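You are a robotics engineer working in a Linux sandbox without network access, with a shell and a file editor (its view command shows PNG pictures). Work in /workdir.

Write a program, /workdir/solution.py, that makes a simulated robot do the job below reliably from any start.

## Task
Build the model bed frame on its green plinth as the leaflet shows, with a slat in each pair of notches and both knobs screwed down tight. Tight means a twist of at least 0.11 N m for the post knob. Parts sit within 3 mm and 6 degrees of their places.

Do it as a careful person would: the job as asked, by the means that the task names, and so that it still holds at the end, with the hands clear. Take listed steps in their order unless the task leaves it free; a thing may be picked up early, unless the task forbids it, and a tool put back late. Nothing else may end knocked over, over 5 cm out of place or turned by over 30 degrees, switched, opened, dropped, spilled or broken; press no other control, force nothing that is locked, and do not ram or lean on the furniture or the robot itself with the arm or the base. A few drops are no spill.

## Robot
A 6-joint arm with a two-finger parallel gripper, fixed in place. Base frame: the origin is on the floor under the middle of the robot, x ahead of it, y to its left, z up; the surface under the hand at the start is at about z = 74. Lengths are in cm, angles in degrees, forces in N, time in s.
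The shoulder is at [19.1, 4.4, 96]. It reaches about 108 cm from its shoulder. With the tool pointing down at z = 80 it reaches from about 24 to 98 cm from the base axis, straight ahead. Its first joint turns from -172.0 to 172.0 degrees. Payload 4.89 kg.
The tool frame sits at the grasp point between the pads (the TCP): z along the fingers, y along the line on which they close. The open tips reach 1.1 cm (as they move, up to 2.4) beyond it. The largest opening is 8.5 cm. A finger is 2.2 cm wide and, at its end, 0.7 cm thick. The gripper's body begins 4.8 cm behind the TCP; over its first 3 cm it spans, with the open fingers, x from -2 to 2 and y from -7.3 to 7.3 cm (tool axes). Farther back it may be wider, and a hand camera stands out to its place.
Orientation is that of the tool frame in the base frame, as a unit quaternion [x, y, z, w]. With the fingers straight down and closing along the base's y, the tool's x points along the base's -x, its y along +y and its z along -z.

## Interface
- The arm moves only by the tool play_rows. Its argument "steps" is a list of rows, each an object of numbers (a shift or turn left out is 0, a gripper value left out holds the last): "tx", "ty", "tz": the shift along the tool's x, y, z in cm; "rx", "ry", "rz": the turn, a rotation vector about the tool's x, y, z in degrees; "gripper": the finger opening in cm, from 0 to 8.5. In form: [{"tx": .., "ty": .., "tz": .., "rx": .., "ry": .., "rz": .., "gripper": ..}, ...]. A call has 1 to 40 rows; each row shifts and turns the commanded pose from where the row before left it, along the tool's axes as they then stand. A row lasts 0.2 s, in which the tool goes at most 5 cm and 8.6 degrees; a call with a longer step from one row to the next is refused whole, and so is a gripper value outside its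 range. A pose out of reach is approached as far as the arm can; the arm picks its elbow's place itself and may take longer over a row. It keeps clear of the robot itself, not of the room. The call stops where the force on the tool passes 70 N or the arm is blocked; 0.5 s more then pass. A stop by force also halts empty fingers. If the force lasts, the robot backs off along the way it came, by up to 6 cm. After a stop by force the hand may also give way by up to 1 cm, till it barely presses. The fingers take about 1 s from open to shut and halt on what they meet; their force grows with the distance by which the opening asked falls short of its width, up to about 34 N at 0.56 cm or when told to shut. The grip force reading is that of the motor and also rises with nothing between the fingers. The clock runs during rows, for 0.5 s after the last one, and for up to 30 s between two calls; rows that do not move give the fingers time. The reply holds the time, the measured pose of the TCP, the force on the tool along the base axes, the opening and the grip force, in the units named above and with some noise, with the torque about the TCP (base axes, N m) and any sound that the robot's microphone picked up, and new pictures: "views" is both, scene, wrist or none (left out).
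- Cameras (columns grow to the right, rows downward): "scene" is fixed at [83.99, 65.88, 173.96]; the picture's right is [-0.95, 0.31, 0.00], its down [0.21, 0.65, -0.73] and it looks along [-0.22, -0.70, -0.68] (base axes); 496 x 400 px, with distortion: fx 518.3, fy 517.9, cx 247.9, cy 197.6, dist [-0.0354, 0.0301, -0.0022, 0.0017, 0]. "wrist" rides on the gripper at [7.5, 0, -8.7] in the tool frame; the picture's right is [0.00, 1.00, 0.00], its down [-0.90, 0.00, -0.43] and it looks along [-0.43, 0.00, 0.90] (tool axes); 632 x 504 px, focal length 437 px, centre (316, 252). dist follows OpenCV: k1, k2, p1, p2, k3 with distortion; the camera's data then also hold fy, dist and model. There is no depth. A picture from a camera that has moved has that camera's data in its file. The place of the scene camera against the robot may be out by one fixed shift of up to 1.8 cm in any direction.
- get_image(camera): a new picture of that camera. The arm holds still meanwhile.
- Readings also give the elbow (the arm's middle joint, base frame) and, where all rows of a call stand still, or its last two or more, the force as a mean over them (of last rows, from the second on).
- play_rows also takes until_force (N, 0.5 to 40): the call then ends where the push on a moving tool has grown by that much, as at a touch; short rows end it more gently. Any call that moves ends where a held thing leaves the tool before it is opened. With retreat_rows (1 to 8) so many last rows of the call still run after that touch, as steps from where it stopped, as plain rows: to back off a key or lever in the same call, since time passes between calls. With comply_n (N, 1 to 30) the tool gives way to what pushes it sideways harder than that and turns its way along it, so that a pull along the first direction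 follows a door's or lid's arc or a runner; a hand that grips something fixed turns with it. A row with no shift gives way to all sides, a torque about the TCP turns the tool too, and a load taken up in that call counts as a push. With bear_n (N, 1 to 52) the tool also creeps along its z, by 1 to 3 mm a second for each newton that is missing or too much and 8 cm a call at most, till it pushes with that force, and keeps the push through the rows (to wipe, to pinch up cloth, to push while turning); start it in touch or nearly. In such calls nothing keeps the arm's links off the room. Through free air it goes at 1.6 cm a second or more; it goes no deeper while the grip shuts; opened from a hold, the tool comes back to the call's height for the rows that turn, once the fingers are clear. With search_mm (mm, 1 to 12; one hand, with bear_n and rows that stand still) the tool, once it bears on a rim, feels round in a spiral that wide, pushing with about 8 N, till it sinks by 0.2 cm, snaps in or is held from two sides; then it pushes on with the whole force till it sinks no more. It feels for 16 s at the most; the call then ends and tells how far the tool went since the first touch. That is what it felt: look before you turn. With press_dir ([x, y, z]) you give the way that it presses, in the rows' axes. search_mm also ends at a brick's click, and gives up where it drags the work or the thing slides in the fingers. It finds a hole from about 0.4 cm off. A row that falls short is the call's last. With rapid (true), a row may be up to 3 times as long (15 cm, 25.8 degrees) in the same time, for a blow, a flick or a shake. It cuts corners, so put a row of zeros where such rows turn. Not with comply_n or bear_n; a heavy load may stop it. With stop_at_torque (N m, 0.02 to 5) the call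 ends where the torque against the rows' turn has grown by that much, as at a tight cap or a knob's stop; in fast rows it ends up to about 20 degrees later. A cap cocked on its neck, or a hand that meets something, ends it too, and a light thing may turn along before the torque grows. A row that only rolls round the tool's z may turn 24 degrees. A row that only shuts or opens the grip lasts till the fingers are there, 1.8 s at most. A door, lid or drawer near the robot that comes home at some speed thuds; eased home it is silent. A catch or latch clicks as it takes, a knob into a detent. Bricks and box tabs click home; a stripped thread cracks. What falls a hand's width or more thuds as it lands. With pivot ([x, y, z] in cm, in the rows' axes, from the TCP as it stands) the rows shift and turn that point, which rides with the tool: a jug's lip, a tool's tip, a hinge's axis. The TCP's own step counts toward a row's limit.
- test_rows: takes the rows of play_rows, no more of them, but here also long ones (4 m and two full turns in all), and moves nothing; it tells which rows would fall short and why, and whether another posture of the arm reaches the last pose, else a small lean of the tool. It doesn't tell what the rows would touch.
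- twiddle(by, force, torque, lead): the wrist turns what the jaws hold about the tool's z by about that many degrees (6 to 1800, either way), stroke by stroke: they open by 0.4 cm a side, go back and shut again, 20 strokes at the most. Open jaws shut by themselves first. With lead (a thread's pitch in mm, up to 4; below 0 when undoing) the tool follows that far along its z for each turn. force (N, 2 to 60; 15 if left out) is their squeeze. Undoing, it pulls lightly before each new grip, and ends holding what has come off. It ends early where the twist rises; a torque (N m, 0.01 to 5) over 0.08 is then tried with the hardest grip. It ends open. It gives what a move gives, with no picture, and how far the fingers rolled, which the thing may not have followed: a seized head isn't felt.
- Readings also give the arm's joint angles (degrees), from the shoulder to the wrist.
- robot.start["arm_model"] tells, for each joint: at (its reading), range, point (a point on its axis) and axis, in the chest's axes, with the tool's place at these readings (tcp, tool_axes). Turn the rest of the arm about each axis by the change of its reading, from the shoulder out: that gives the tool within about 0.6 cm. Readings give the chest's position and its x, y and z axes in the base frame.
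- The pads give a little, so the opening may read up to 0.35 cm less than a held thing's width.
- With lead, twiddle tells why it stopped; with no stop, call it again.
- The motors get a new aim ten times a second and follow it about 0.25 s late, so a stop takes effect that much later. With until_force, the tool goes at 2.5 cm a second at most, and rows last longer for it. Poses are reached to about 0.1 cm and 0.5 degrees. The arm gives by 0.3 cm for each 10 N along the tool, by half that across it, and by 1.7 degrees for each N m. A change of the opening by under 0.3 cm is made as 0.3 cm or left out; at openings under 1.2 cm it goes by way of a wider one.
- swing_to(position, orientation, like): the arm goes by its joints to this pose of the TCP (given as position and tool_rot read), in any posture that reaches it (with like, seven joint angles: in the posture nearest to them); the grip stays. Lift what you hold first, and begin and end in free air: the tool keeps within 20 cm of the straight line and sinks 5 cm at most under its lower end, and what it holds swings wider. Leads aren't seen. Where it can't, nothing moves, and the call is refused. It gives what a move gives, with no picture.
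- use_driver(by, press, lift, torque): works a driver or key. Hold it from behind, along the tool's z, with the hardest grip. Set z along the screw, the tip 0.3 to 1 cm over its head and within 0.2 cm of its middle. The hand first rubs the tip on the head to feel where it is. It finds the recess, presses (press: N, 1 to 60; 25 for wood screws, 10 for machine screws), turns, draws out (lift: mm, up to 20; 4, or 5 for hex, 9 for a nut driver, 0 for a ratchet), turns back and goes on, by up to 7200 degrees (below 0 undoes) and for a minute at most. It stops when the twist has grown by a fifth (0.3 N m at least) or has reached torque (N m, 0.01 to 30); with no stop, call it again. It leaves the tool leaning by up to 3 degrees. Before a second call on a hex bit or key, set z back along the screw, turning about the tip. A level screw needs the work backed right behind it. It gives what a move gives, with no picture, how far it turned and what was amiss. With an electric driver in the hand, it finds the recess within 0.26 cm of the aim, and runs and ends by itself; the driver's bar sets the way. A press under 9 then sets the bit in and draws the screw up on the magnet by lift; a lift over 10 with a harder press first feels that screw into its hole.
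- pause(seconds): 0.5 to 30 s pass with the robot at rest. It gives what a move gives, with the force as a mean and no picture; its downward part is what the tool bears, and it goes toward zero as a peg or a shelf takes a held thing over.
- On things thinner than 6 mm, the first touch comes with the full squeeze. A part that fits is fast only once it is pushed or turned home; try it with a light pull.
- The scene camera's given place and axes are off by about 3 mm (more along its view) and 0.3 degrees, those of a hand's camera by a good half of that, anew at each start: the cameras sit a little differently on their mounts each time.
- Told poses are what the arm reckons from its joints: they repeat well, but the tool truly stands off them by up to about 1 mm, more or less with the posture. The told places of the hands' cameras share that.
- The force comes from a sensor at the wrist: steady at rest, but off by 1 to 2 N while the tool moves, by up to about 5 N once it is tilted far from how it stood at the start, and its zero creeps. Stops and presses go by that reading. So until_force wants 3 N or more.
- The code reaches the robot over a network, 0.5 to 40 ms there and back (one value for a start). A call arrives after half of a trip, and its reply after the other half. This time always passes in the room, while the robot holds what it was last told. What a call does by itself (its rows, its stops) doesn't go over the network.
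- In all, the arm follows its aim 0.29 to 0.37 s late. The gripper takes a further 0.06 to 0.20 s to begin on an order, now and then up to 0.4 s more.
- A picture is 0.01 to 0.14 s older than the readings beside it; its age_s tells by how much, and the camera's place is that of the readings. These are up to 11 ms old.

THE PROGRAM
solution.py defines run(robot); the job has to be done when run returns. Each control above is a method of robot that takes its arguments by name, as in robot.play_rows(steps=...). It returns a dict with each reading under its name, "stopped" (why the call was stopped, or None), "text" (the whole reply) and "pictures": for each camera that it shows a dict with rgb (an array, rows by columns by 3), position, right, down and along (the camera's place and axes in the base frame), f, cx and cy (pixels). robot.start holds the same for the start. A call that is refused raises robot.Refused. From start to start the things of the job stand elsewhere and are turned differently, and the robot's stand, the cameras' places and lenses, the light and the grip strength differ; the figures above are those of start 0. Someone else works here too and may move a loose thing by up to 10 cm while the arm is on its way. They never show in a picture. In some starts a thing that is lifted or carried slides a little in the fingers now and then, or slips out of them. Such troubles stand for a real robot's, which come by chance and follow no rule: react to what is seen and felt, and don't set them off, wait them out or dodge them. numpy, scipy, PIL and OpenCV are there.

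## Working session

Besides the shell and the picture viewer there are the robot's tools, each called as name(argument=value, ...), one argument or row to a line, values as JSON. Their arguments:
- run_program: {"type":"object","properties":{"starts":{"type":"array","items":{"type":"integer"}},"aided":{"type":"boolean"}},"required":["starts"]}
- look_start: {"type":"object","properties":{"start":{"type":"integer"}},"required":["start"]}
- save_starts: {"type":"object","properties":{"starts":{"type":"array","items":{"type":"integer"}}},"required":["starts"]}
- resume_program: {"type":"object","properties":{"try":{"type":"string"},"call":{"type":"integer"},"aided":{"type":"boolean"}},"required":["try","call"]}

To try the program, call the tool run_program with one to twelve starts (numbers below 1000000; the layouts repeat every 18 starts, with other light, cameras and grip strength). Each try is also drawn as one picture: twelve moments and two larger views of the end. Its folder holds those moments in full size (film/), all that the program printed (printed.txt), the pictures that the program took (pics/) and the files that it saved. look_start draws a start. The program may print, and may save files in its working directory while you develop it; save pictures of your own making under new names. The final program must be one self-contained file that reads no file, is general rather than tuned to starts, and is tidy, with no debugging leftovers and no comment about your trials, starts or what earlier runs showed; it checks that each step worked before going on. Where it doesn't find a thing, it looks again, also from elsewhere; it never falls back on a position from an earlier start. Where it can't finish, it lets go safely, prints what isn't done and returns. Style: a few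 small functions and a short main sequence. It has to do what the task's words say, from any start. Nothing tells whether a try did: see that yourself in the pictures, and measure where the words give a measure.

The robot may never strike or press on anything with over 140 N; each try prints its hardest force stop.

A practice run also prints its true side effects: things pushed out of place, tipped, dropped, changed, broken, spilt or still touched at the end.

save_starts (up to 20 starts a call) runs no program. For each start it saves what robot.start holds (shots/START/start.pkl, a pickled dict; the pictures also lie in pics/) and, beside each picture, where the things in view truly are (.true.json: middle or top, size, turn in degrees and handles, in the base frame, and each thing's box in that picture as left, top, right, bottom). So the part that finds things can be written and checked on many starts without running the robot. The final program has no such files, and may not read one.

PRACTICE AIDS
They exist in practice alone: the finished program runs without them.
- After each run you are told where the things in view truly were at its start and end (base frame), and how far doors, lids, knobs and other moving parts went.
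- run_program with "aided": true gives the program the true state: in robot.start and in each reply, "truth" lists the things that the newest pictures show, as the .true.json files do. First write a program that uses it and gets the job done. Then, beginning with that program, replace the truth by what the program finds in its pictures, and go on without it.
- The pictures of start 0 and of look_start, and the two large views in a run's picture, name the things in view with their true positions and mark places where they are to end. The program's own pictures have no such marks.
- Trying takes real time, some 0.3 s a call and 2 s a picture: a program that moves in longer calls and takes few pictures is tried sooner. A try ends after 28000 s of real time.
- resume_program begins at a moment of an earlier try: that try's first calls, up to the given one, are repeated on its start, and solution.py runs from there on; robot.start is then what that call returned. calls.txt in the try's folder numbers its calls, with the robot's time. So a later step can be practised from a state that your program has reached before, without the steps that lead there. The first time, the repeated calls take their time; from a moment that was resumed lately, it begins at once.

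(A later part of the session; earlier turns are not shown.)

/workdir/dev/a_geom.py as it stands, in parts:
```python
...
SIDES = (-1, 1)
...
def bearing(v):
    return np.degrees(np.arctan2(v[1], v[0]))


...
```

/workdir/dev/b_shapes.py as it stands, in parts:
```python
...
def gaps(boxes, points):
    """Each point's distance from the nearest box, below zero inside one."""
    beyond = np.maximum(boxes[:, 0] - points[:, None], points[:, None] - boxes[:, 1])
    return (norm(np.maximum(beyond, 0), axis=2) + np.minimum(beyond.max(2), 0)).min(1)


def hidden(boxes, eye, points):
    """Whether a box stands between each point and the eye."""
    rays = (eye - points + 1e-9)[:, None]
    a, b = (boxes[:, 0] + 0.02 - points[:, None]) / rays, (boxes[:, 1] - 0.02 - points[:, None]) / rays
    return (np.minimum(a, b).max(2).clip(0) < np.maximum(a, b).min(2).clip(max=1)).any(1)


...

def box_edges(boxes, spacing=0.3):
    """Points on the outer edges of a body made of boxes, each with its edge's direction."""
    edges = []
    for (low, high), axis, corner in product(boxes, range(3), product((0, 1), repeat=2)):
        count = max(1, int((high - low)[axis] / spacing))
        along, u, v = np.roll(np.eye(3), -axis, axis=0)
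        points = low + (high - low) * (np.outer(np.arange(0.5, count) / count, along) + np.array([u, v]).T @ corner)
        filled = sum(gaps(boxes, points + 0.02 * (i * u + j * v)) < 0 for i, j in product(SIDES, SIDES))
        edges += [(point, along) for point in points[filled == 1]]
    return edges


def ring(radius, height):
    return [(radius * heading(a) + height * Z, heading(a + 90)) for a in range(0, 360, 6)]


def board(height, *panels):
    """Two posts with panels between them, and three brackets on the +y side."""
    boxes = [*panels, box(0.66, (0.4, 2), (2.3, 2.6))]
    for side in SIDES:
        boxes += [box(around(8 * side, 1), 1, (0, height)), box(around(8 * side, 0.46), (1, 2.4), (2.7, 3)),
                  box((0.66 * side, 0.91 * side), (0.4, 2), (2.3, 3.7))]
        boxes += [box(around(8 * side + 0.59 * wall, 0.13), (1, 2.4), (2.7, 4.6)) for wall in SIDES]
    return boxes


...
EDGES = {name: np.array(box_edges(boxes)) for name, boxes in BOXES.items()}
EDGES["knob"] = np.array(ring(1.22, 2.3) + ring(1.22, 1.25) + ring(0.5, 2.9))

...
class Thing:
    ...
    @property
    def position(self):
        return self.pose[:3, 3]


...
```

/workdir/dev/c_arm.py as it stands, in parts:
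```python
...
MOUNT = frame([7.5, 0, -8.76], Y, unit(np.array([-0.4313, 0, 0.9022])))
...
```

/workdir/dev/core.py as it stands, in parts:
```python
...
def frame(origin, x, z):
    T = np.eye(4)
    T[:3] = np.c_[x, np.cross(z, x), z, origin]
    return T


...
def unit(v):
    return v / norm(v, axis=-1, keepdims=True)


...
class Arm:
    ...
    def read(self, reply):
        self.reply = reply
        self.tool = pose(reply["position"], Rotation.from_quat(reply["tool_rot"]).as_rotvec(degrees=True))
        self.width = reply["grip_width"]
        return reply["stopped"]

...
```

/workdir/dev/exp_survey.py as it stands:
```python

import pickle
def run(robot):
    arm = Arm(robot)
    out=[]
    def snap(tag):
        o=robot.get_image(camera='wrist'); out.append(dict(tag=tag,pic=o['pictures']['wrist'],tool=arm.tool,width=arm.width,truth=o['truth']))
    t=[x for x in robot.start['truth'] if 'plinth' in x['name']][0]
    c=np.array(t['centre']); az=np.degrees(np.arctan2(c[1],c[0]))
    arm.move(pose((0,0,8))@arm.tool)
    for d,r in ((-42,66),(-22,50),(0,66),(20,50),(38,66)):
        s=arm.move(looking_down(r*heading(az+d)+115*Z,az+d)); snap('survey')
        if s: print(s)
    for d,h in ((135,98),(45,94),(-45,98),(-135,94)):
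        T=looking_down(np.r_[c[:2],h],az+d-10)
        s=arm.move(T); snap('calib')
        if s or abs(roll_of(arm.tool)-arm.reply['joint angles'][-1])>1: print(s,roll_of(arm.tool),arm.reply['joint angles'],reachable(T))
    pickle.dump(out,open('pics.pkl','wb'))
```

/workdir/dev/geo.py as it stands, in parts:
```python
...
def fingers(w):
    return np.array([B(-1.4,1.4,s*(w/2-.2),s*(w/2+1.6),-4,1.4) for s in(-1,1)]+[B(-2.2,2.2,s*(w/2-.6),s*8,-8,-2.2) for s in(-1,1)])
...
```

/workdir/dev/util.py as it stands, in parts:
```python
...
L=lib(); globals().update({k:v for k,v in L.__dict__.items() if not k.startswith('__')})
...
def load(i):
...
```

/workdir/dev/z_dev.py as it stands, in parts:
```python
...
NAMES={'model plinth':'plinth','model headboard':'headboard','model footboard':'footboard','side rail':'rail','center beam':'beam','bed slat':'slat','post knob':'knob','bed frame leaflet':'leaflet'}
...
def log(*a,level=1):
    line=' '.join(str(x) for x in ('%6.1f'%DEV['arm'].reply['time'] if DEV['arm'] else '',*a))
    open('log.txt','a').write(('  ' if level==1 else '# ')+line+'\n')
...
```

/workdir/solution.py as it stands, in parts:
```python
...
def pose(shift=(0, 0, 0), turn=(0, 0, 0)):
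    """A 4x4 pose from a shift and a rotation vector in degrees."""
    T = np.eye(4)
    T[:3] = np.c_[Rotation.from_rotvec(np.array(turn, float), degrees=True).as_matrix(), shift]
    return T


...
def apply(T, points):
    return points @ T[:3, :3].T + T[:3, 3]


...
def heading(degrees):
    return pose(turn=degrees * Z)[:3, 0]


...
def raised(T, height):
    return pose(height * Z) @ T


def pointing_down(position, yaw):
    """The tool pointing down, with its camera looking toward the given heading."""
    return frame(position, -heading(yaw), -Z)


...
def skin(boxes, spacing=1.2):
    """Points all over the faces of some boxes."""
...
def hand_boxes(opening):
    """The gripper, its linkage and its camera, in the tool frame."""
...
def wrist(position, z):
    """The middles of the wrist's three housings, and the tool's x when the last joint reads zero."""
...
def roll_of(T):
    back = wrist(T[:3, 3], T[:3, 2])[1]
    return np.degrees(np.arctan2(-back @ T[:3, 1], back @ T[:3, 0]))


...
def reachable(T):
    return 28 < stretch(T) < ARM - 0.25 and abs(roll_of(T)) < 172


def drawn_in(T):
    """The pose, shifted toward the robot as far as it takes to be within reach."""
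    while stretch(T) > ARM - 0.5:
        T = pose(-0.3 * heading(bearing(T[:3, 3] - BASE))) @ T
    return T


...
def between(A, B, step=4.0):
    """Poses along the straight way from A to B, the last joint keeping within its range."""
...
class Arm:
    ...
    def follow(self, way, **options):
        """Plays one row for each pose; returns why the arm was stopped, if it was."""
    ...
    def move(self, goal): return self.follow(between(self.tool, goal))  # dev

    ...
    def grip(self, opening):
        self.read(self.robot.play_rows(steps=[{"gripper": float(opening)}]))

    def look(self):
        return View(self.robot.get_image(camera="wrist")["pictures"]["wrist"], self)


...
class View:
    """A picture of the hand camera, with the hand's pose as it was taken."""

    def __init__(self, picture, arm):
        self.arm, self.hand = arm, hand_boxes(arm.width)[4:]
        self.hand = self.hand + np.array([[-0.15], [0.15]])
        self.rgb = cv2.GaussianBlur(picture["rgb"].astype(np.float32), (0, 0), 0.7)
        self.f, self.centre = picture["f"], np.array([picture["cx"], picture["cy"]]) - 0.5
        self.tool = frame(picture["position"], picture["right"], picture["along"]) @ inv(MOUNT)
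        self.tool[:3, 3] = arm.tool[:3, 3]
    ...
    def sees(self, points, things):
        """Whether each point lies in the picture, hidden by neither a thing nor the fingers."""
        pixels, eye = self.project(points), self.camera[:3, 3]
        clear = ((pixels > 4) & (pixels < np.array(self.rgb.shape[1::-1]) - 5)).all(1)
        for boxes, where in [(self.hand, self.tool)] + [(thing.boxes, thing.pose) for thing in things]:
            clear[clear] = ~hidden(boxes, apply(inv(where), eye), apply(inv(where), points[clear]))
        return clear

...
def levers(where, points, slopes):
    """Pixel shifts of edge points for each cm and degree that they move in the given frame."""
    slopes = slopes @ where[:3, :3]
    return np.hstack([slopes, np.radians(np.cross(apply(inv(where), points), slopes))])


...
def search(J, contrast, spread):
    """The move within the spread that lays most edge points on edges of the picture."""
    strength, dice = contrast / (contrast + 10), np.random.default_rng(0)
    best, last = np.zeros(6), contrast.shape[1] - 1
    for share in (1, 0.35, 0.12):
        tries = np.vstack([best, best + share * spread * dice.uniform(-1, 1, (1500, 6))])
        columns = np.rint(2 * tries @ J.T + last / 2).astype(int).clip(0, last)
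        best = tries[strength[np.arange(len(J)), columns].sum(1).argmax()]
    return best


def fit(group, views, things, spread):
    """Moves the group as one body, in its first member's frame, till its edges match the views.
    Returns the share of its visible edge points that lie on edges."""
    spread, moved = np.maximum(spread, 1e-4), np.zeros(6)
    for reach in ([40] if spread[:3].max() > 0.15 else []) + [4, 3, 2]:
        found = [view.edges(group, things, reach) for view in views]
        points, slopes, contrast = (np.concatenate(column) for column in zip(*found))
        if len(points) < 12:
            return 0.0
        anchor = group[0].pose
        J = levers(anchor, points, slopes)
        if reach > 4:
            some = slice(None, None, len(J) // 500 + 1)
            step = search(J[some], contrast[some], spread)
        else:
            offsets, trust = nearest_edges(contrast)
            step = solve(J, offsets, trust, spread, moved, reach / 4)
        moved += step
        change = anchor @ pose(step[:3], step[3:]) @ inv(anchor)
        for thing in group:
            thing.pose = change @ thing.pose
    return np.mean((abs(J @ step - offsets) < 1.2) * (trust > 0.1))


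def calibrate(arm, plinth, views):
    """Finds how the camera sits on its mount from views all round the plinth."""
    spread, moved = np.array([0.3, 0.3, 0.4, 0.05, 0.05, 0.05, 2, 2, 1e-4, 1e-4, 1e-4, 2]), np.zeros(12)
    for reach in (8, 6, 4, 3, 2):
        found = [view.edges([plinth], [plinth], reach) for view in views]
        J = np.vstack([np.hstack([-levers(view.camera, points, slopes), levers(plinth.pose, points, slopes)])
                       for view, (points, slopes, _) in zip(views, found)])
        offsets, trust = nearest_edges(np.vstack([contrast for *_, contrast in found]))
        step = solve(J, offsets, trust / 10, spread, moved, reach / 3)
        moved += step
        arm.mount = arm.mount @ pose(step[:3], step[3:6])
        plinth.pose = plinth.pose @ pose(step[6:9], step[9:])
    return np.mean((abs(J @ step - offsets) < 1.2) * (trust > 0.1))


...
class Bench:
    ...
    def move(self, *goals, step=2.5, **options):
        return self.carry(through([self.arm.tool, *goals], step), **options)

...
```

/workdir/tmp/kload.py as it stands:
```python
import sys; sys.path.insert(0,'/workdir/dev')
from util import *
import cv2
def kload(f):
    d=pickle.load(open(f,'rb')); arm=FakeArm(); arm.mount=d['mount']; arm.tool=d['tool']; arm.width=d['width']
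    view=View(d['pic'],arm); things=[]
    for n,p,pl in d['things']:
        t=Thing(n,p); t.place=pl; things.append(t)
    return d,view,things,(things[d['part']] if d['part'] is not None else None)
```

View /workdir/tmp/m.png

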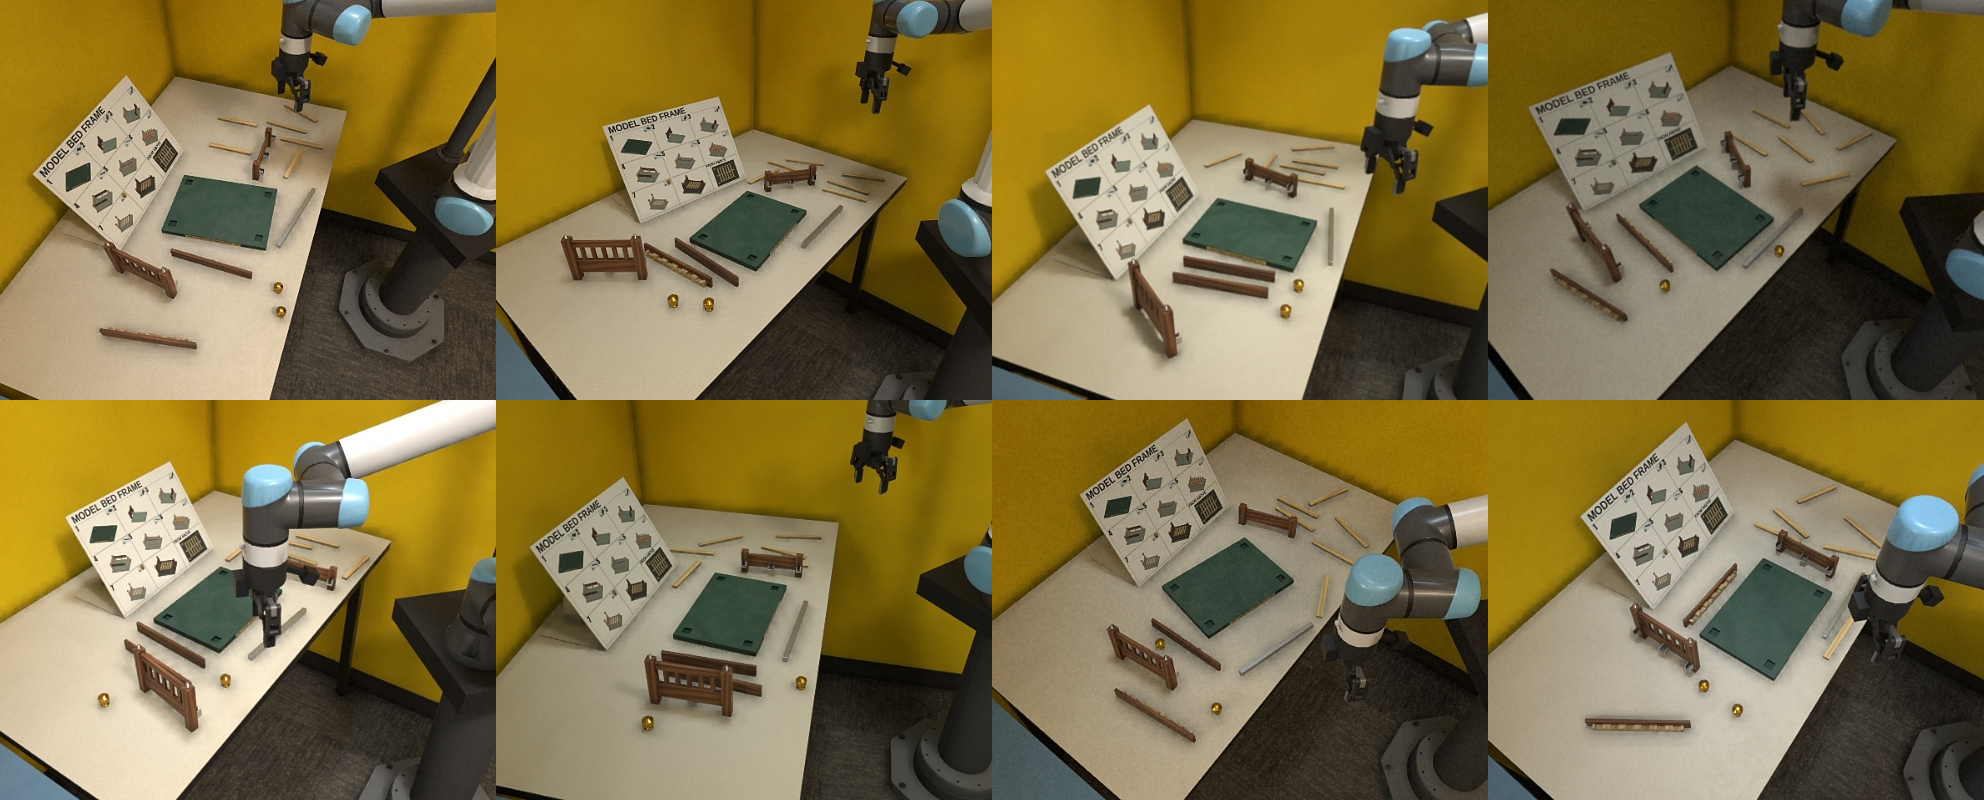

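```bash
cd /workdir; cp solution.py tmp/solution_dev017.py; cat > tmp/probe.py <<'E'

def run(robot):
    arm=Arm(robot); U,W=heading(-45),heading(-135)
    arm.move(raised(arm.tool,112-arm.tool[2,3]))
    arm.grip(0)
    # side wall, fingers leaning 60 degrees toward it
    T=pointing_down(70*U+15*W+110*Z,-135)@pose(turn=-60*Y)
    print('z',T[:3,2],reachable(T),roll_of(T))
    print(arm.move(T))
    print(arm.follow(between(arm.tool,pose(38*W)@T,0.4),until_force=4))
    tip=apply(arm.tool,skin(hand_boxes(0)[4:7]))
    print('side wall w',(tip@W).max(),arm.reply['wrist_force'],arm.tool[:3,3])
    arm.move(T)
    T=pointing_down(85*U-45*W+105*Z,-45)@pose(turn=-60*Y)
    print(arm.move(T))
    print(arm.follow(between(arm.tool,drawn_in(pose(45*U)@T),0.4),until_force=4))
    tip=apply(arm.tool,skin(hand_boxes(0)[4:7]))
    print('back wall u',(tip@U).max(),arm.reply['wrist_force'],arm.tool[:3,3])
    arm.move(T)
    T=pointing_down(70*U+0*W+115*Z,-100); arm.move(T); arm.grip(8.5)
    v=arm.look()
    import pickle; pickle.dump((v.rgb,v.camera),open('v.pkl','wb'))
E
cat dev/[a-h]_*.py tmp/probe.py > solution.py; python -c "
import sys; sys.path.insert(0,'dev')
from util import *
U,W=heading(-45),heading(-135)
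for T in (pointing_down(70*U+15*W+110*Z,-135)@pose(turn=-60*Y),pointing_down(70*U+15*W+110*Z,-135)@pose(turn=60*Y),pointing_down(85*U-45*W+105*Z,-45)@pose(turn=-60*Y)): print(T[:3,2],T[:3,0],reachable(T),roll_of(T))
T=pointing_down(np.array([43.64,-82.44,83.6]),0); print(wrist(T[:3,3],T[:3,2])[0]@W)
"; grep -n -i 'blocked' runs/017_start17/calls.txt | cut -c1-600
```

```text
[-0.612 -0.612 -0.5  ] [ 0.354  0.354 -0.866] True 70.09898668702225
[ 0.612  0.612 -0.5  ] [0.354 0.354 0.866] True 29.51442534667895
[ 0.612 -0.612 -0.5  ] [-0.354  0.354 -0.866] True 12.325976403304255
[27.436 22.593 34.317]
```

run_program(
  starts=[17],
  aided=true,
)

```text
start 17: the program ran to its end; ended at 54 s after 13 calls; force stops 0; side effects: none; picture: runs/018_start17/film.png
truly, at the start (base frame, cm): model plinth middle [69.7, -40.1, 74.9], turned -134.0 degrees; model headboard middle [96.3, -33.9, 80.8], turned 45.0 degrees; model footboard middle [55.9, -55.5, 77.6], turned 44.0 degrees; side rail middle [104.1, -16.5, 75.5], turned -11.0 degrees; side rail middle [82.8, -48.3, 75.5], turned 45.0 degrees; center beam middle [49.2, -39.6, 74.8], turned -134.0 degrees; bed slat middle [35.2, -64.0, 74.4], turned -155.0 degrees; bed slat middle [41.8, -57.1, 74.4], turned -117.0 degrees; bed slat middle [53.4, -30.7, 74.4], turned 134.0 degrees; bed slat middle [60.6, -68.2, 74.4], turned -131.0 degrees; bed slat middle [55.5, -71.4, 74.4], turned -153.0 degrees; bed slat middle [43.9, -82.5, 74.4], turned 110.0 degrees; post knob middle [88.7, -23.2, 75.4], turned -152.0 degrees; post knob middle [82.2, -16.0, 75.4], turned -136.0 degrees
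truly, at the end (base frame, cm): model plinth middle [69.7, -40.1, 74.9], turned -134.0 degrees; model headboard middle [96.3, -33.9, 80.8], turned 45.0 degrees; model footboard middle [55.9, -55.5, 77.6], turned 44.0 degrees; side rail middle [104.1, -16.5, 75.5], turned -11.0 degrees; side rail middle [82.8, -48.3, 75.5], turned 45.0 degrees; center beam middle [49.2, -39.6, 74.8], turned -134.0 degrees; bed slat middle [35.2, -64.0, 74.4], turned -155.0 degrees; bed slat middle [41.8, -57.1, 74.4], turned -117.0 degrees; bed slat middle [53.4, -30.7, 74.4], turned 134.0 degrees; bed slat middle [60.6, -68.2, 74.4], turned -131.0 degrees; bed slat middle [55.5, -71.4, 74.4], turned -153.0 degrees; bed slat middle [43.9, -82.5, 74.4], turned 110.0 degrees; post knob middle [88.7, -23.2, 75.4], turned -152.0 degrees; post knob middle [82.2, -16.0, 75.4], turned -136.0 degrees
z [-0.61237244 -0.61237244 -0.5       ] True 70.09898668702225
None
stopped in row 19: the force on the tool changed by as much as was asked; the commanded pose now lies on the row's line, as far along as the tool got
side wall w 39.96937344583321 [-0.2, 0.4, 0.2] [ 23.13 -75.94 110.22]
None
None
back wall u 107.66876255199297 [-0.6, -1.8, -0.1] [100.29 -48.26 104.78]
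```

```bash
cd /workdir/tmp; cat > d1.py <<'E'
from kload import *
# prototypes: (log R/G, log G/B, log G) relative to the table, and spreads
COL={'table':((0,0.01,-0.1),(0.035,0.05,0.25)),'green':((-0.29,0.02,-0.75),(0.07,0.07,0.3)),'walnut':((0.31,0.27,-1.1),(0.08,0.13,0.5)),
 'pine':((0.12,0.25,-0.25),(0.04,0.08,0.3)),'steel':((-0.06,-0.11,0),(0.035,0.05,0.3)),'brass':((0.27,1.1,-0.6),(0.1,0.45,0.4)),'dark':((0.05,0.1,-1.7),(0.1,0.25,0.4))}
def classify(rgb):
    lg=np.log(rgb+4); feat=np.dstack([lg[...,0]-lg[...,1],lg[...,1]-lg[...,2],lg[...,1]])
    pale=(norm(feat[...,:2]-(0.04,0.13),axis=2)<0.2)&(feat[...,2]>np.percentile(feat[...,2],90)-0.6)
    feat=feat-np.median(feat[pale],0)
    d=np.stack([(((feat-m)/s)**2).sum(2) for m,s in COL.values()]+[np.full(feat.shape[:2],16.)])
    return d.argmin(0)
PAL=np.array([(200,200,200),(0,160,0),(30,40,140),(80,220,240),(255,120,0),(0,140,255),(40,40,40),(255,0,255)],np.uint8)
if __name__=='__main__':
    ims=[]
    for i,j in ((0,0),(1,2),(2,4),(3,1),(4,3),(5,2),(7,1),(12,2),(17,3),(17,0),(9,2),(10,3)):
        arm,views,tr=load(i); ims.append(cv2.resize(PAL[classify(views[j].rgb)],None,fx=.75,fy=.75,interpolation=cv2.INTER_NEAREST))
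    cv2.imwrite('/workdir/tmp/m.png',np.vstack([np.hstack(ims[k:k+4]) for k in (0,4,8)]))
E
OMP_NUM_THREADS=1 python d1.py
```

```text
(no output)
```

View /workdir/tmp/m.png

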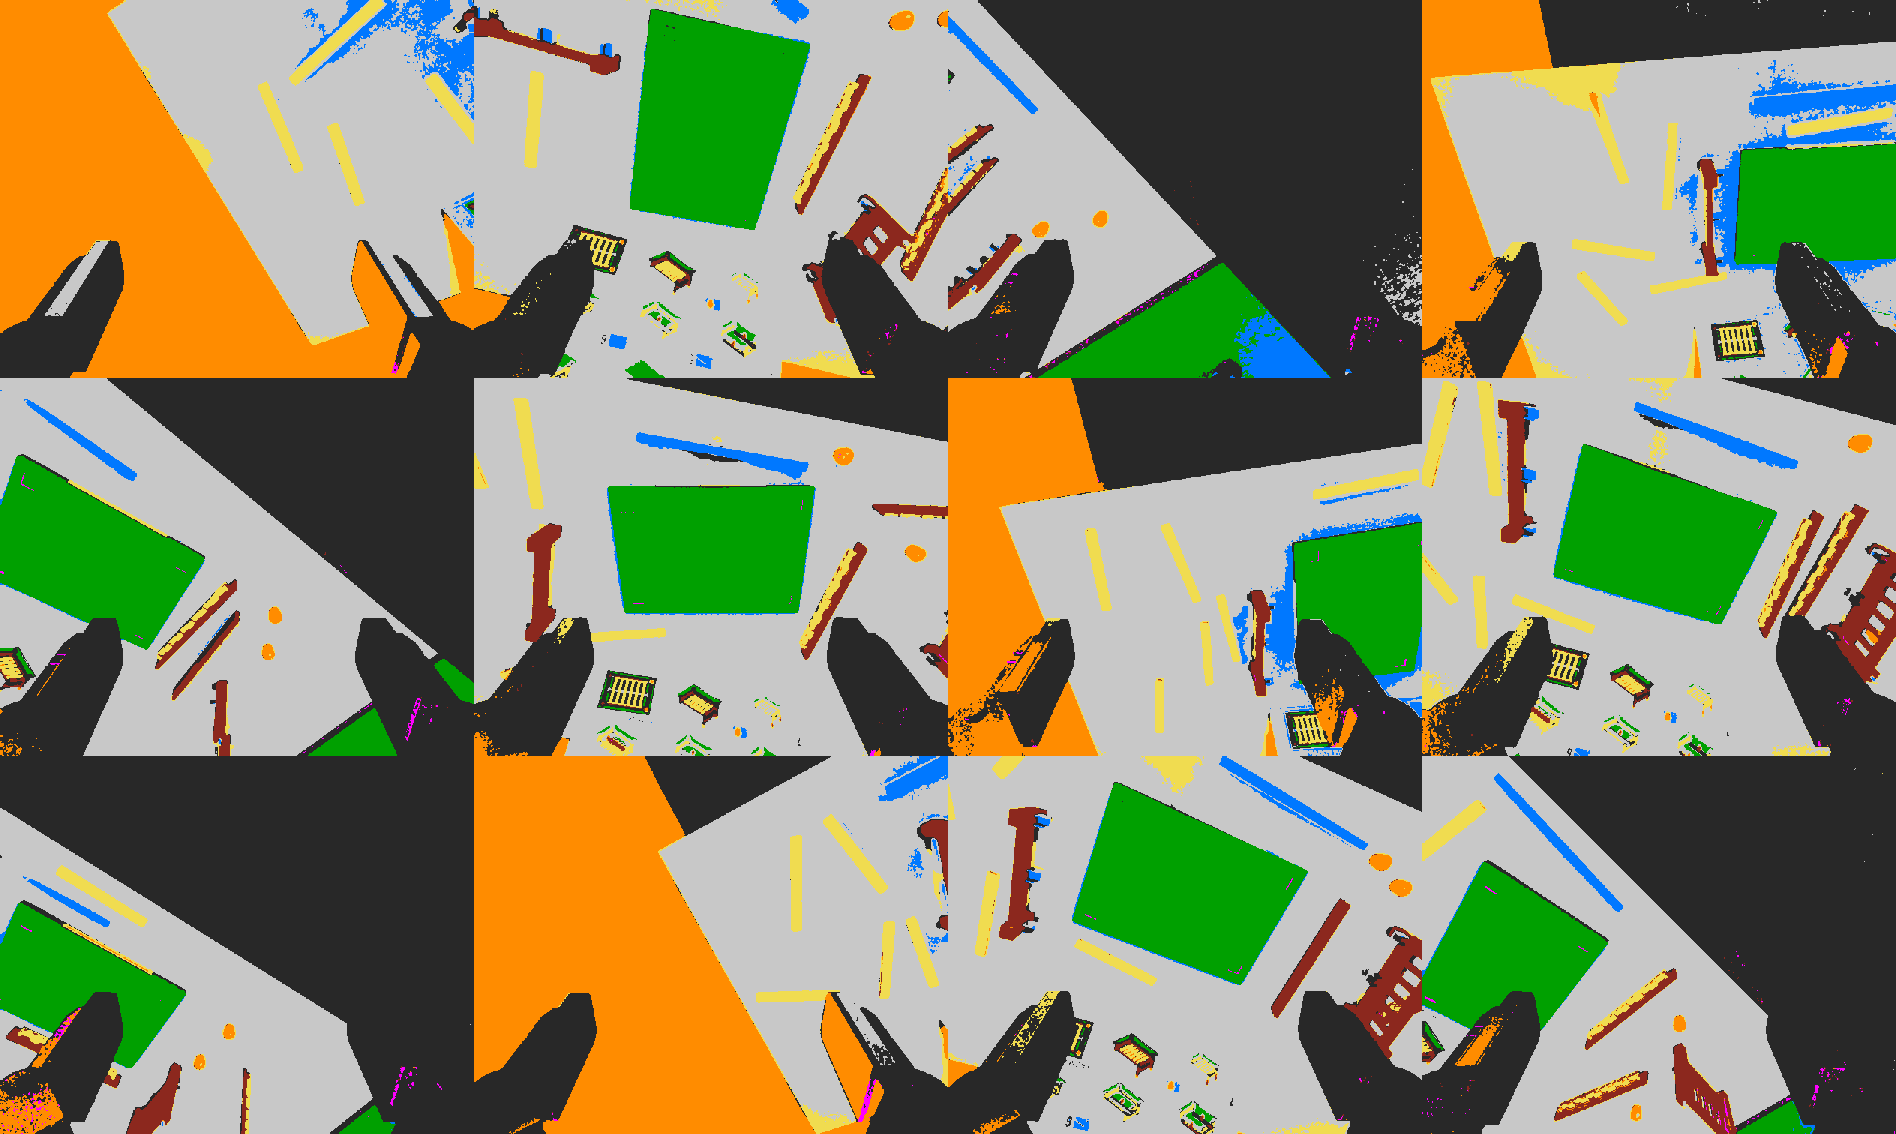

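```bash
cd /workdir; mkdir -p old && cp dev/*.py old/ && rm dev/core.py dev/geo.py dev/exp_survey.py && python - <<'E'
import re
s=open('dev/b_shapes.py').read()
a=s.index('def box_edges'); b=s.index('def board')
s=s[:a]+'''def box_edges(boxes, spacing=0.3):
    """Points on the outer edges of a body made of boxes, each with the directions along and out of its edge."""
    edges = []
    for (low, high), axis, corner in product(boxes, range(3), product((0, 1), repeat=2)):
        count = max(1, int((high - low)[axis] / spacing))
        along, u, v = np.roll(np.eye(3), -axis, axis=0)
        points = low + (high - low) * (np.outer(np.arange(0.5, count) / count, along) + corner @ np.array([u, v]))
        quarters = np.array([i * u + j * v for i, j in product(SIDES, SIDES)])
        filled = np.array([gaps(boxes, points + 0.02 * quarter) < 0 for quarter in quarters]).T
        edges += [(point, along, -unit(flags @ quarters)) for point, flags in zip(points, filled) if sum(flags) == 1]
    return edges


def ring(radius, height, facing):
    return [(radius * heading(a) + height * Z, heading(a + 90), unit(heading(a) + facing * Z))
            for a in range(0, 360, 12)]


'''+s[b:]
s=s.replace('ring(1.22, 2.3) + ring(1.22, 1.25) + ring(0.5, 2.9)','ring(1.25, 2.3, 1) + ring(1.25, 1.25, -1) + ring(0.5, 2.9, 1)')
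open('dev/b_shapes.py','w').write(s)
E
cat > dev/d_edges.py <<'E'
# ------------------------------------------------------------------ fixing things by their edges

ROUNDING = 0.1
Edges = namedtuple("Edges", "points slopes weights contrast")


class View:
    """A picture of the hand camera, with the hand's pose as it was taken."""

    def __init__(self, picture, arm):
        self.arm, self.hand = arm, hand_boxes(arm.width)[4:] + [[-0.15], [0.15]]
        self.rgb = cv2.GaussianBlur(picture["rgb"].astype(np.float32), (0, 0), 0.7)
        self.f, self.centre = picture["f"], np.array([picture["cx"], picture["cy"]]) - 0.5
        self.tool = frame(picture["position"], picture["right"], picture["along"]) @ inv(MOUNT)
        self.tool[:3, 3] = arm.tool[:3, 3]

    @property
    def camera(self):
        return self.tool @ self.arm.mount

    def project(self, points):
        seen = apply(inv(self.camera), points)
        return self.centre + self.f * seen[..., :2] / seen[..., 2:].clip(0.5)

    def sees(self, points, things):
        """Whether each point lies in the picture, hidden by neither a thing nor the fingers."""
        pixels, eye = self.project(points), self.camera[:3, 3]
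        clear = ((pixels > 4) & (pixels < np.array(self.rgb.shape[1::-1]) - 5)).all(1)
        for boxes, where in [(self.hand, self.tool)] + [(thing.boxes, thing.pose) for thing in things]:
            clear[clear] = ~hidden(boxes, apply(inv(where), eye), apply(inv(where), points[clear]))
        return clear

    def contrast(self, pixels, tangents, reach):
        """The change of colour along a line across each edge point, in steps of half a pixel."""
        lines = pixels[:, None] + np.arange(-reach - 0.5, reach + 0.6, 0.5)[:, None] * across(tangents)[:, None]
        colours = np.zeros(lines.shape[:2] + (3,))
        for offset in (-1.5, 0, 1.5) if len(pixels) else ():
            spots = (lines + offset * tangents[:, None]).astype(np.float32)
            colours += cv2.remap(self.rgb, spots, None, cv2.INTER_CUBIC, borderMode=cv2.BORDER_REPLICATE) / 3
        return norm(colours[:, 2:] - colours[:, :-2], axis=2)

    def edges(self, group, things, reach):
        """The group's visible edge points, with their shift across the edge in pixels for each cm they move.
        A rounded edge shows where the line of sight grazes it; edges within the outline count for less."""
        edges = np.vstack([EDGES[thing.name] @ thing.pose[:3, :3].T + np.outer(X, thing.position) for thing in group])
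        points, along, out = edges[self.sees(edges[:, 0], things)].transpose(1, 0, 2)
        side = unit(np.cross(along, points - self.camera[:3, 3]))
        grazing = (side * out).sum(1)[:, None]
        outline = abs(grazing) > 0.707
        points = points + ROUNDING * (np.where(outline, np.sign(grazing) * side, out) - 1.414 * out)
        pixels = self.project(points)
        tangents, *slopes = (100 * (self.project(points + 0.01 * way) - pixels) + 1e-9 for way in (along, X, Y, Z))
        weights = np.where(outline, 1, (0.6 - abs(grazing)).clip(0))[:, 0] * norm(tangents, axis=1).clip(0, 20) / 20
        slopes = (np.array(slopes) * across(unit(tangents))).sum(2).T
        return Edges(points, slopes, weights, self.contrast(pixels, unit(tangents), reach))


def across(tangents):
    return tangents[:, ::-1] * (1, -1)


def joined(found):
    return Edges(*map(np.concatenate, zip(*found)))


def levers(where, edges):
    """Pixel shifts of edge points for each cm and degree that they move in the given frame."""
    slopes = edges.slopes @ where[:3, :3]
    return np.hstack([slopes, np.radians(np.cross(apply(inv(where), edges.points), slopes))])


def nearest_edges(contrast):
    """How many pixels off its line's middle each point's edge lies, and how distinct it is."""
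    offsets = (np.arange(contrast.shape[1]) - contrast.shape[1] // 2)[1:-1] / 2
    before, here, after = contrast[:, :-2], contrast[:, 1:-1], contrast[:, 2:]
    peaks = here * (here > before) * (here >= after)
    best = np.arange(len(here)), (peaks * np.exp(-(offsets / offsets[-1]) ** 2)).argmax(1)
    fine = 0.25 * (before - after)[best] / (before - 2 * here + after)[best].clip(max=-1e-6)
    return offsets[best[1]] + fine.clip(-0.25, 0.25), np.interp(peaks[best], (3, 15), (0, 1))


def solve(J, edges, spread, moved, tolerance):
    """The small move that best lays the points on their nearest edges, held back by its expected spread;
    and the share of the points that it lays there."""
    offsets, distinct = nearest_edges(edges.contrast)
    step, stiffness = np.zeros(J.shape[1]), STIFF / np.square(spread)
    for _ in range(8):
        weights = edges.weights * distinct / (1 + ((J @ step - offsets) / tolerance) ** 2)
        step = np.linalg.solve(J.T @ (J * weights[:, None]) + np.diag(stiffness),
                               J.T @ (weights * offsets) - stiffness * moved)
    return step, np.average((abs(J @ step - offsets) < 1.2) * (distinct > 0.1), weights=edges.weights)

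STIFF=4
def search(J, edges, spread, moved):
    """The move within the spread that lays most edge points on edges of the picture."""
    some, dice = np.arange(len(J))[::len(J) // 600 + 1], np.random.default_rng(0)
    strength = edges.weights[:, None] * edges.contrast / (edges.contrast + 10)
    best, last = np.zeros(6), strength.shape[1] - 1
    for share in (1, 0.3, 1, 0.1, 1, 0.3, 0.1):
        tries = best + share * spread * dice.uniform(-1, 1, (1000, 6)) * (dice.random((1000, 6)) < 0.5)
        tries = np.vstack([best, tries.clip(-spread - moved, spread - moved)])
        columns = np.rint(2 * tries @ J[some].T + last / 2).astype(int).clip(0, last)
        best = tries[(strength[some, columns].sum(1) - PEN*norm((moved + tries) / spread, axis=1)).argmax()]
    return best
PEN=1

def fit(group, views, things, spread):
    """Moves the group as one body, in its first member's frame, till its edges match the views.
    Returns the share of its visible edges that lie on edges of the pictures."""
    spread, moved, share = np.maximum(spread, 1e-4), np.zeros(6), 0
    for reach in ([60, 30] if spread[:3].max() > 0.15 else []) + [4, 3, 2]:
        edges, anchor = joined(view.edges(group, things, reach) for view in views), group[0].pose
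        if edges.weights.sum() < 5:
            return 0
        if reach > 4:
            step = search(levers(anchor, edges), edges, spread, moved)
        else:
            step, share = solve(levers(anchor, edges), edges, spread, moved, reach / 4)
        moved += step
        for thing in group:
            thing.pose = anchor @ pose(step[:3], step[3:]) @ inv(anchor) @ thing.pose
    return share


def calibrate(arm, plinth, views):
    """Finds how the camera sits on its mount from views all round the plinth."""
    spread, moved = np.array([0.1, 0.1, 0.13, 0.015, 0.015, 0.015, 1, 1, 1e-4, 1e-4, 1e-4, 1]), np.zeros(12)
    for reach in (8, 6, 4, 3, 2):
        found = [view.edges([plinth], [plinth], reach) for view in views]
        J = np.vstack([np.hstack([-levers(view.camera, edges), levers(plinth.pose, edges)])
                       for view, edges in zip(views, found)])
        step, share = solve(J, joined(found), spread, moved, reach / 3)
        moved += step
        arm.mount = arm.mount @ pose(step[:3], step[3:6])
        plinth.pose = plinth.pose @ pose(step[6:9], step[9:])
    return share


E
cat > tmp/b1.py <<'E'
from kload import *
import sys
def centre(t): return apply(t.pose,t.hull.mean(0)[:,0])
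def err(d,part):
    c=[t for t in d['truth'] if NAMES.get(t['name'])==part.name]
    if not c: return None
    t=min(c,key=lambda t:norm(t['centre']-centre(part)))
    y=t['yaw']+{'headboard':-90,'footboard':-90,'slat':90}.get(part.name,0)
    return np.r_[(t['centre']-centre(part))@part.pose[:3,:3],0 if part.name=='knob' else (y-bearing(part.pose[:3,0])+90)%180-90, t['tilt']-np.degrees(np.arccos(min(1,part.pose[2,2])))]
def bench(tag,spread,jit=None,runs='017',verbose=.25,views=None):
    R={}; rng=np.random.default_rng(1)
    for f in sorted(glob.glob(f'/workdir/runs/{runs}*/k*_{tag}.pkl')):
        d,view,things,part=kload(f)
        if jit is not None: j=np.array(jit)*rng.uniform(-1,1,6); part.pose=part.pose@pose(j[:3],j[3:])
        sp=np.array(spread,float)
        if part.name=='knob': sp[[3,5]]=0
        q=L.fit([part],[view],things,sp); e=err(d,part)
        if e is None: continue
        R.setdefault(part.name,[]).append(np.r_[e,q])
        if abs(e[:3]).max()>verbose: print('   ',f[14:],part.name,e.round(2),'q%.2f'%q)
    for k,v in R.items():
        v=np.array(v); print('%-10s'%k,len(v),'mean',v.mean(0).round(2),'sd',v.std(0).round(2),'qmin %.2f'%v[:,-1].min())
if __name__=='__main__':
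    for r in map(float,sys.argv[1:]):
        L.ROUNDING=r; print('r',r)
        bench('held',(1.5,.15,1.5,2,8,1),verbose=.35)
E
cd tmp; time (OMP_NUM_THREADS=1 python b1.py 0.1 > o1.txt & OMP_NUM_THREADS=1 python b1.py 0.18 > o2.txt; wait); cat o1.txt o2.txt
```

```text
r 0.1
    017_start10/k002_held.pkl headboard [ 0.19 -0.01 -0.5  -0.48  2.54] q0.65
    017_start4/k014_held.pkl beam [ 0.02 -0.01  0.41 -0.41 -4.79] q0.94
    017_start5/k014_held.pkl beam [-0.04  0.01  0.54 -0.17 -0.3 ] q1.00
    017_start9/k014_held.pkl beam [ 0.01  0.08  0.84 -0.13 -2.67] q0.98
headboard  8 mean [ 0.01 -0.   -0.08 -0.12  0.15  0.85] sd [0.08 0.04 0.17 0.38 0.91 0.08] qmin 0.65
footboard  8 mean [-0.03 -0.01  0.02 -0.06 -0.42  0.83] sd [0.05 0.06 0.06 0.21 0.17 0.05] qmin 0.76
rail       16 mean [-0.01 -0.   -0.09 -0.04 -0.39  0.92] sd [0.06 0.03 0.05 0.31 0.33 0.05] qmin 0.80
beam       8 mean [ 0.01  0.01  0.22 -0.05 -1.91  0.97] sd [0.06 0.04 0.33 0.2  2.17 0.03] qmin 0.92
slat       47 mean [ 0.01  0.   -0.14  0.02 -0.06  0.98] sd [0.06 0.04 0.06 0.3  1.04 0.02] qmin 0.89
knob       16 mean [ 0.12 -0.   -0.2   0.   -1.41  0.84] sd [0.05 0.06 0.07 0.   1.2  0.07] qmin 0.73
r 0.18
    017_start10/k043_held.pkl knob [ 0.38  0.   -0.44  0.   -2.79] q0.81
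    017_start13/k034_held.pkl slat [-0.11 -0.04 -0.4   0.12  0.02] q0.98
    017_start13/k037_held.pkl knob [ 0.21  0.06 -0.42  0.   -0.54] q0.74
    017_start13/k041_held.pkl knob [ 0.32 -0.05 -0.43  0.   -0.41] q0.81
    017_start16/k011_held.pkl rail [ 1.61 -0.07 -0.24  0.51 -1.04] q0.71
    017_start16/k035_held.pkl knob [ 0.24 -0.09 -0.45  0.   -0.93] q0.82
    017_start17/k035_held.pkl knob [ 0.29 -0.02 -0.43  0.   -0.66] q0.82
    017_start17/k038_held.pkl knob [ 0.3   0.01 -0.47  0.    0.1 ] q0.74
    017_start2/k035_held.pkl knob [ 0.34  0.14 -0.56  0.   -1.76] q0.88
    017_start2/k038_held.pkl knob [ 0.31  0.07 -0.55  0.   -1.29] q0.85
    017_start4/k035_held.pkl knob [ 0.3  -0.04 -0.45  0.   -0.15] q0.89
    017_start5/k014_held.pkl beam [-0.04  0.01  0.48 -0.17 -0.32] q1.00
    017_start5/k035_held.pkl knob [ 0.43 -0.   -0.48  0.   -2.11] q0.85
    017_start5/k038_held.pkl knob [ 0.4   0.01 -0.42  0.   -1.13] q0.91
    017_start9/k014_held.pkl beam [ 0.07  0.07  0.59 -0.34 -1.11] q1.00
    017_start9/k037_held.pkl knob [ 0.27  0.   -0.46  0.   -1.91] q0.81
    017_start9/k040_held.pkl knob [ 0.3  -0.03 -0.51  0.   -2.92] q0.81
headboard  8 mean [-0.03 -0.   -0.15 -0.12 -0.15  0.85] sd [0.07 0.04 0.07 0.35 0.19 0.06] qmin 0.78
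footboard  8 mean [-0.02 -0.01 -0.14 -0.16 -0.41  0.84] sd [0.07 0.06 0.04 0.23 0.18 0.06] qmin 0.74
rail       16 mean [ 0.11 -0.01 -0.14 -0.05 -0.49  0.91] sd [0.39 0.04 0.06 0.3  0.39 0.06] qmin 0.71
beam       8 mean [ 0.03  0.01  0.12 -0.08 -1.7   0.97] sd [0.08 0.04 0.29 0.22 2.17 0.04] qmin 0.89
slat       47 mean [ 0.03  0.   -0.22  0.02 -0.06  0.98] sd [0.08 0.04 0.06 0.3  1.05 0.02] qmin 0.89
knob       16 mean [ 0.27 -0.   -0.41  0.   -1.26  0.79] sd [0.12 0.06 0.13 0.   0.98 0.08] qmin 0.61
real	0m8.674s
user	0m16.020s
sys	0m0.814s
```

```bash
cd /workdir/tmp; cat > b2.py <<'E'
from b1 import *
for r in map(float,sys.argv[1:]):
    L.ROUNDING=r; print('r',r,'held')
    bench('held',(1.2,.1,0,0,0,.5),verbose=.2)
    print('part')
    bench('part',(.8,.8,0,0,0,4),jit=(.6,.6,0,0,0,3),verbose=.16)
E
time (OMP_NUM_THREADS=1 python b2.py 0.06 > o1.txt & OMP_NUM_THREADS=1 python b2.py 0.11 > o2.txt; wait); cat o1.txt o2.txt
```

```text
r 0.06 held
    017_start10/k002_held.pkl headboard [ 0.07  0.06 -1.01 -0.23  2.33] q0.49
    017_start10/k025_held.pkl slat [ 0.05  0.   -0.2   0.1   1.74] q0.98
    017_start13/k010_held.pkl rail [-0.03  0.02 -0.24 -0.45 -0.26] q0.75
    017_start13/k016_held.pkl beam [ 0.2  -0.03 -0.28 -0.06  1.64] q0.84
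    017_start13/k022_held.pkl slat [-0.04 -0.07  0.23 -0.17  0.66] q0.67
    017_start16/k011_held.pkl rail [ 1.51 -0.05  0.06  0.37  0.68] q0.61
    017_start2/k038_held.pkl knob [-0.22  0.07  0.06  0.   -0.11] q0.61
headboard  8 mean [-0.01  0.   -0.1  -0.09  0.23  0.76] sd [0.06 0.05 0.35 0.34 0.86 0.11] qmin 0.49
footboard  8 mean [-0.04  0.    0.02  0.01 -0.23  0.79] sd [0.04 0.05 0.02 0.25 0.12 0.07] qmin 0.65
rail       16 mean [ 0.1  -0.   -0.01 -0.05 -0.06  0.85] sd [0.37 0.03 0.08 0.3  0.39 0.11] qmin 0.61
beam       8 mean [ 0.02  0.   -0.02 -0.05  0.02  0.89] sd [0.09 0.04 0.11 0.19 0.62 0.09] qmin 0.69
slat       47 mean [0.01 0.   0.05 0.03 0.2  0.96] sd [0.06 0.04 0.08 0.27 1.13 0.07] qmin 0.67
knob       16 mean [-0.08 -0.01  0.05  0.   -0.01  0.71] sd [0.08 0.07 0.05 0.   0.35 0.08] qmin 0.55
part
    017_start17/k007_part.pkl rail [-1.32 -0.06  0.    0.4   0.  ] q0.75
    017_start2/k031_part.pkl slat [ 0.16 -0.13  0.   -0.25  0.  ] q1.00
headboard  8 mean [-0.03 -0.    0.   -0.1  -0.    0.93] sd [0.05 0.05 0.   0.19 0.   0.03] qmin 0.89
footboard  9 mean [-0.02  0.01 -0.   -0.08 -0.    0.89] sd [0.04 0.04 0.   0.11 0.   0.03] qmin 0.84
rail       17 mean [-0.08 -0.02 -0.    0.04 -0.    0.94] sd [0.32 0.04 0.   0.26 0.   0.06] qmin 0.75
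beam       8 mean [-0.01 -0.02 -0.   -0.25 -0.    0.83] sd [0.08 0.05 0.   0.34 0.   0.12] qmin 0.65
slat       49 mean [-0.02 -0.    0.   -0.06 -0.    0.98] sd [0.09 0.05 0.   0.34 0.   0.03] qmin 0.91
knob       18 mean [-0.02 -0.02 -0.01  0.   -0.    0.84] sd [0.05 0.05 0.02 0.   0.   0.08] qmin 0.57
r 0.11 held
    017_start10/k002_held.pkl headboard [ 0.09  0.06 -1.01 -0.25  2.33] q0.51
    017_start10/k025_held.pkl slat [ 0.05  0.   -0.2   0.13  1.74] q0.93
    017_start13/k010_held.pkl rail [-0.02  0.02 -0.24 -0.43 -0.26] q0.80
    017_start13/k016_held.pkl beam [ 0.12 -0.02 -0.28 -0.04  1.64] q0.90
    017_start13/k022_held.pkl slat [-0.03 -0.07  0.23 -0.17  0.66] q0.66
    017_start13/k037_held.pkl knob [-0.22  0.05  0.13  0.   -0.11] q0.57
    017_start16/k038_held.pkl knob [-0.08 -0.23  0.02  0.   -0.11] q0.64
    017_start2/k038_held.pkl knob [-0.24  0.06  0.06  0.   -0.11] q0.68
headboard  8 mean [-0.02  0.   -0.1  -0.1   0.23  0.78] sd [0.06 0.05 0.35 0.34 0.86 0.11] qmin 0.51
footboard  8 mean [-0.03  0.    0.02  0.01 -0.23  0.8 ] sd [0.05 0.05 0.02 0.28 0.12 0.07] qmin 0.68
rail       16 mean [-0.03 -0.   -0.01 -0.04 -0.06  0.84] sd [0.08 0.03 0.08 0.32 0.39 0.07] qmin 0.65
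beam       8 mean [ 0.01  0.   -0.02 -0.05  0.02  0.91] sd [0.07 0.03 0.11 0.19 0.62 0.07] qmin 0.75
slat       47 mean [0.01 0.   0.05 0.03 0.2  0.93] sd [0.06 0.04 0.08 0.29 1.13 0.1 ] qmin 0.64
knob       16 mean [-0.11 -0.02  0.05  0.   -0.01  0.66] sd [0.08 0.08 0.05 0.   0.35 0.04] qmin 0.57
part
    017_start17/k007_part.pkl rail [-1.35 -0.06  0.    0.39  0.  ] q0.75
headboard  8 mean [-0.03 -0.   -0.   -0.1  -0.    0.94] sd [0.05 0.05 0.   0.19 0.   0.02] qmin 0.91
footboard  9 mean [-0.01  0.01 -0.   -0.07 -0.    0.91] sd [0.04 0.04 0.   0.11 0.   0.03] qmin 0.86
rail       17 mean [-0.08 -0.02 -0.    0.04 -0.    0.93] sd [0.32 0.04 0.   0.26 0.   0.06] qmin 0.75
beam       8 mean [-0.01 -0.02 -0.   -0.25 -0.    0.8 ] sd [0.08 0.05 0.   0.33 0.   0.12] qmin 0.63
slat       49 mean [-0.02 -0.    0.   -0.06 -0.    0.97] sd [0.08 0.05 0.   0.33 0.   0.02] qmin 0.94
knob       18 mean [-0.02 -0.02 -0.01  0.   -0.    0.87] sd [0.05 0.04 0.02 0.   0.   0.1 ] qmin 0.55
real	0m19.218s
user	0m36.034s
sys	0m1.986s
```

```bash
cd /workdir/tmp; cat >> kload.py <<'E'
def over(view,group,things,scale=2,crop=None):
    im=cv2.resize((255*(view.rgb[...,::-1].clip(0,255)/255)**.7).astype(np.uint8),None,fx=scale,fy=scale,interpolation=cv2.INTER_CUBIC)
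    e=view.edges(group,things,2); P=(view.project(e.points)+.5)*scale-.5
    for u,w in zip(P,e.weights):
        if w>.05: cv2.circle(im,(int(round(u[0])),int(round(u[1]))),1,(0,255,0) if w>.6 else (255,128,0),-1)
    if crop:
        c=((view.project(apply(group[0].pose,group[0].hull.mean(0)[:,0]))*scale).astype(int)); im=cv2.copyMakeBorder(im,crop,crop,crop,crop,0)[c[1]:c[1]+2*crop,c[0]:c[0]+2*crop]
    return im
E
cat > m3.py <<'E'
from kload import *
ims=[]
for f,sp in (('017_start17/k007_part',(.8,.8,0,0,0,4)),('017_start16/k011_held',(.3,.1,0,0,0,.5))):
    d,view,things,part=kload(f'/workdir/runs/{f}.pkl'); print(fit([part],[view],things,sp))
    ims.append(over(view,[part],things,1.5))
top=np.hstack(ims); ims=[]
for f in ('017_start2/k038_held','017_start13/k037_held','017_start2/k037_part','017_start2/k039_placed'):
    d,view,things,part=kload(f'/workdir/runs/{f}.pkl')
    t=min([t for t in d['truth'] if t['name']=='post knob'],key=lambda t:norm(t['centre']-part.position)); print(t)
    part.pose=pose(np.array(t['centre'])-t['size'][2]/2*Z)
    ims.append(over(view,[part],things,3.5,237))
cv2.imwrite('m.png',np.vstack([top,np.hstack(ims)]))
E
python m3.py
```

```text
0.8248470466344161
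0.6090053583287608
{'name': 'post knob', 'centre': [67.6, -30.5, 91.5], 'size': [2.5, 2.5, 2.9], 'yaw': -42.0, 'tilt': 0, 'foot_top_z': [90.0, 92.9]}
{'name': 'post knob', 'centre': [66.2, -43.3, 91.4], 'size': [2.5, 2.5, 2.9], 'yaw': 37.0, 'tilt': 0, 'foot_top_z': [90.0, 92.9]}
{'name': 'post knob', 'centre': [91.5, -15.8, 75.4], 'size': [2.5, 2.5, 2.9], 'yaw': -1.0, 'tilt': 0, 'foot_top_z': [74.0, 76.9]}
{'name': 'post knob', 'centre': [67.1, -30.1, 89.0], 'size': [2.5, 2.5, 2.9], 'yaw': -38.0, 'tilt': 0, 'foot_top_z': [87.5, 90.4]}
```

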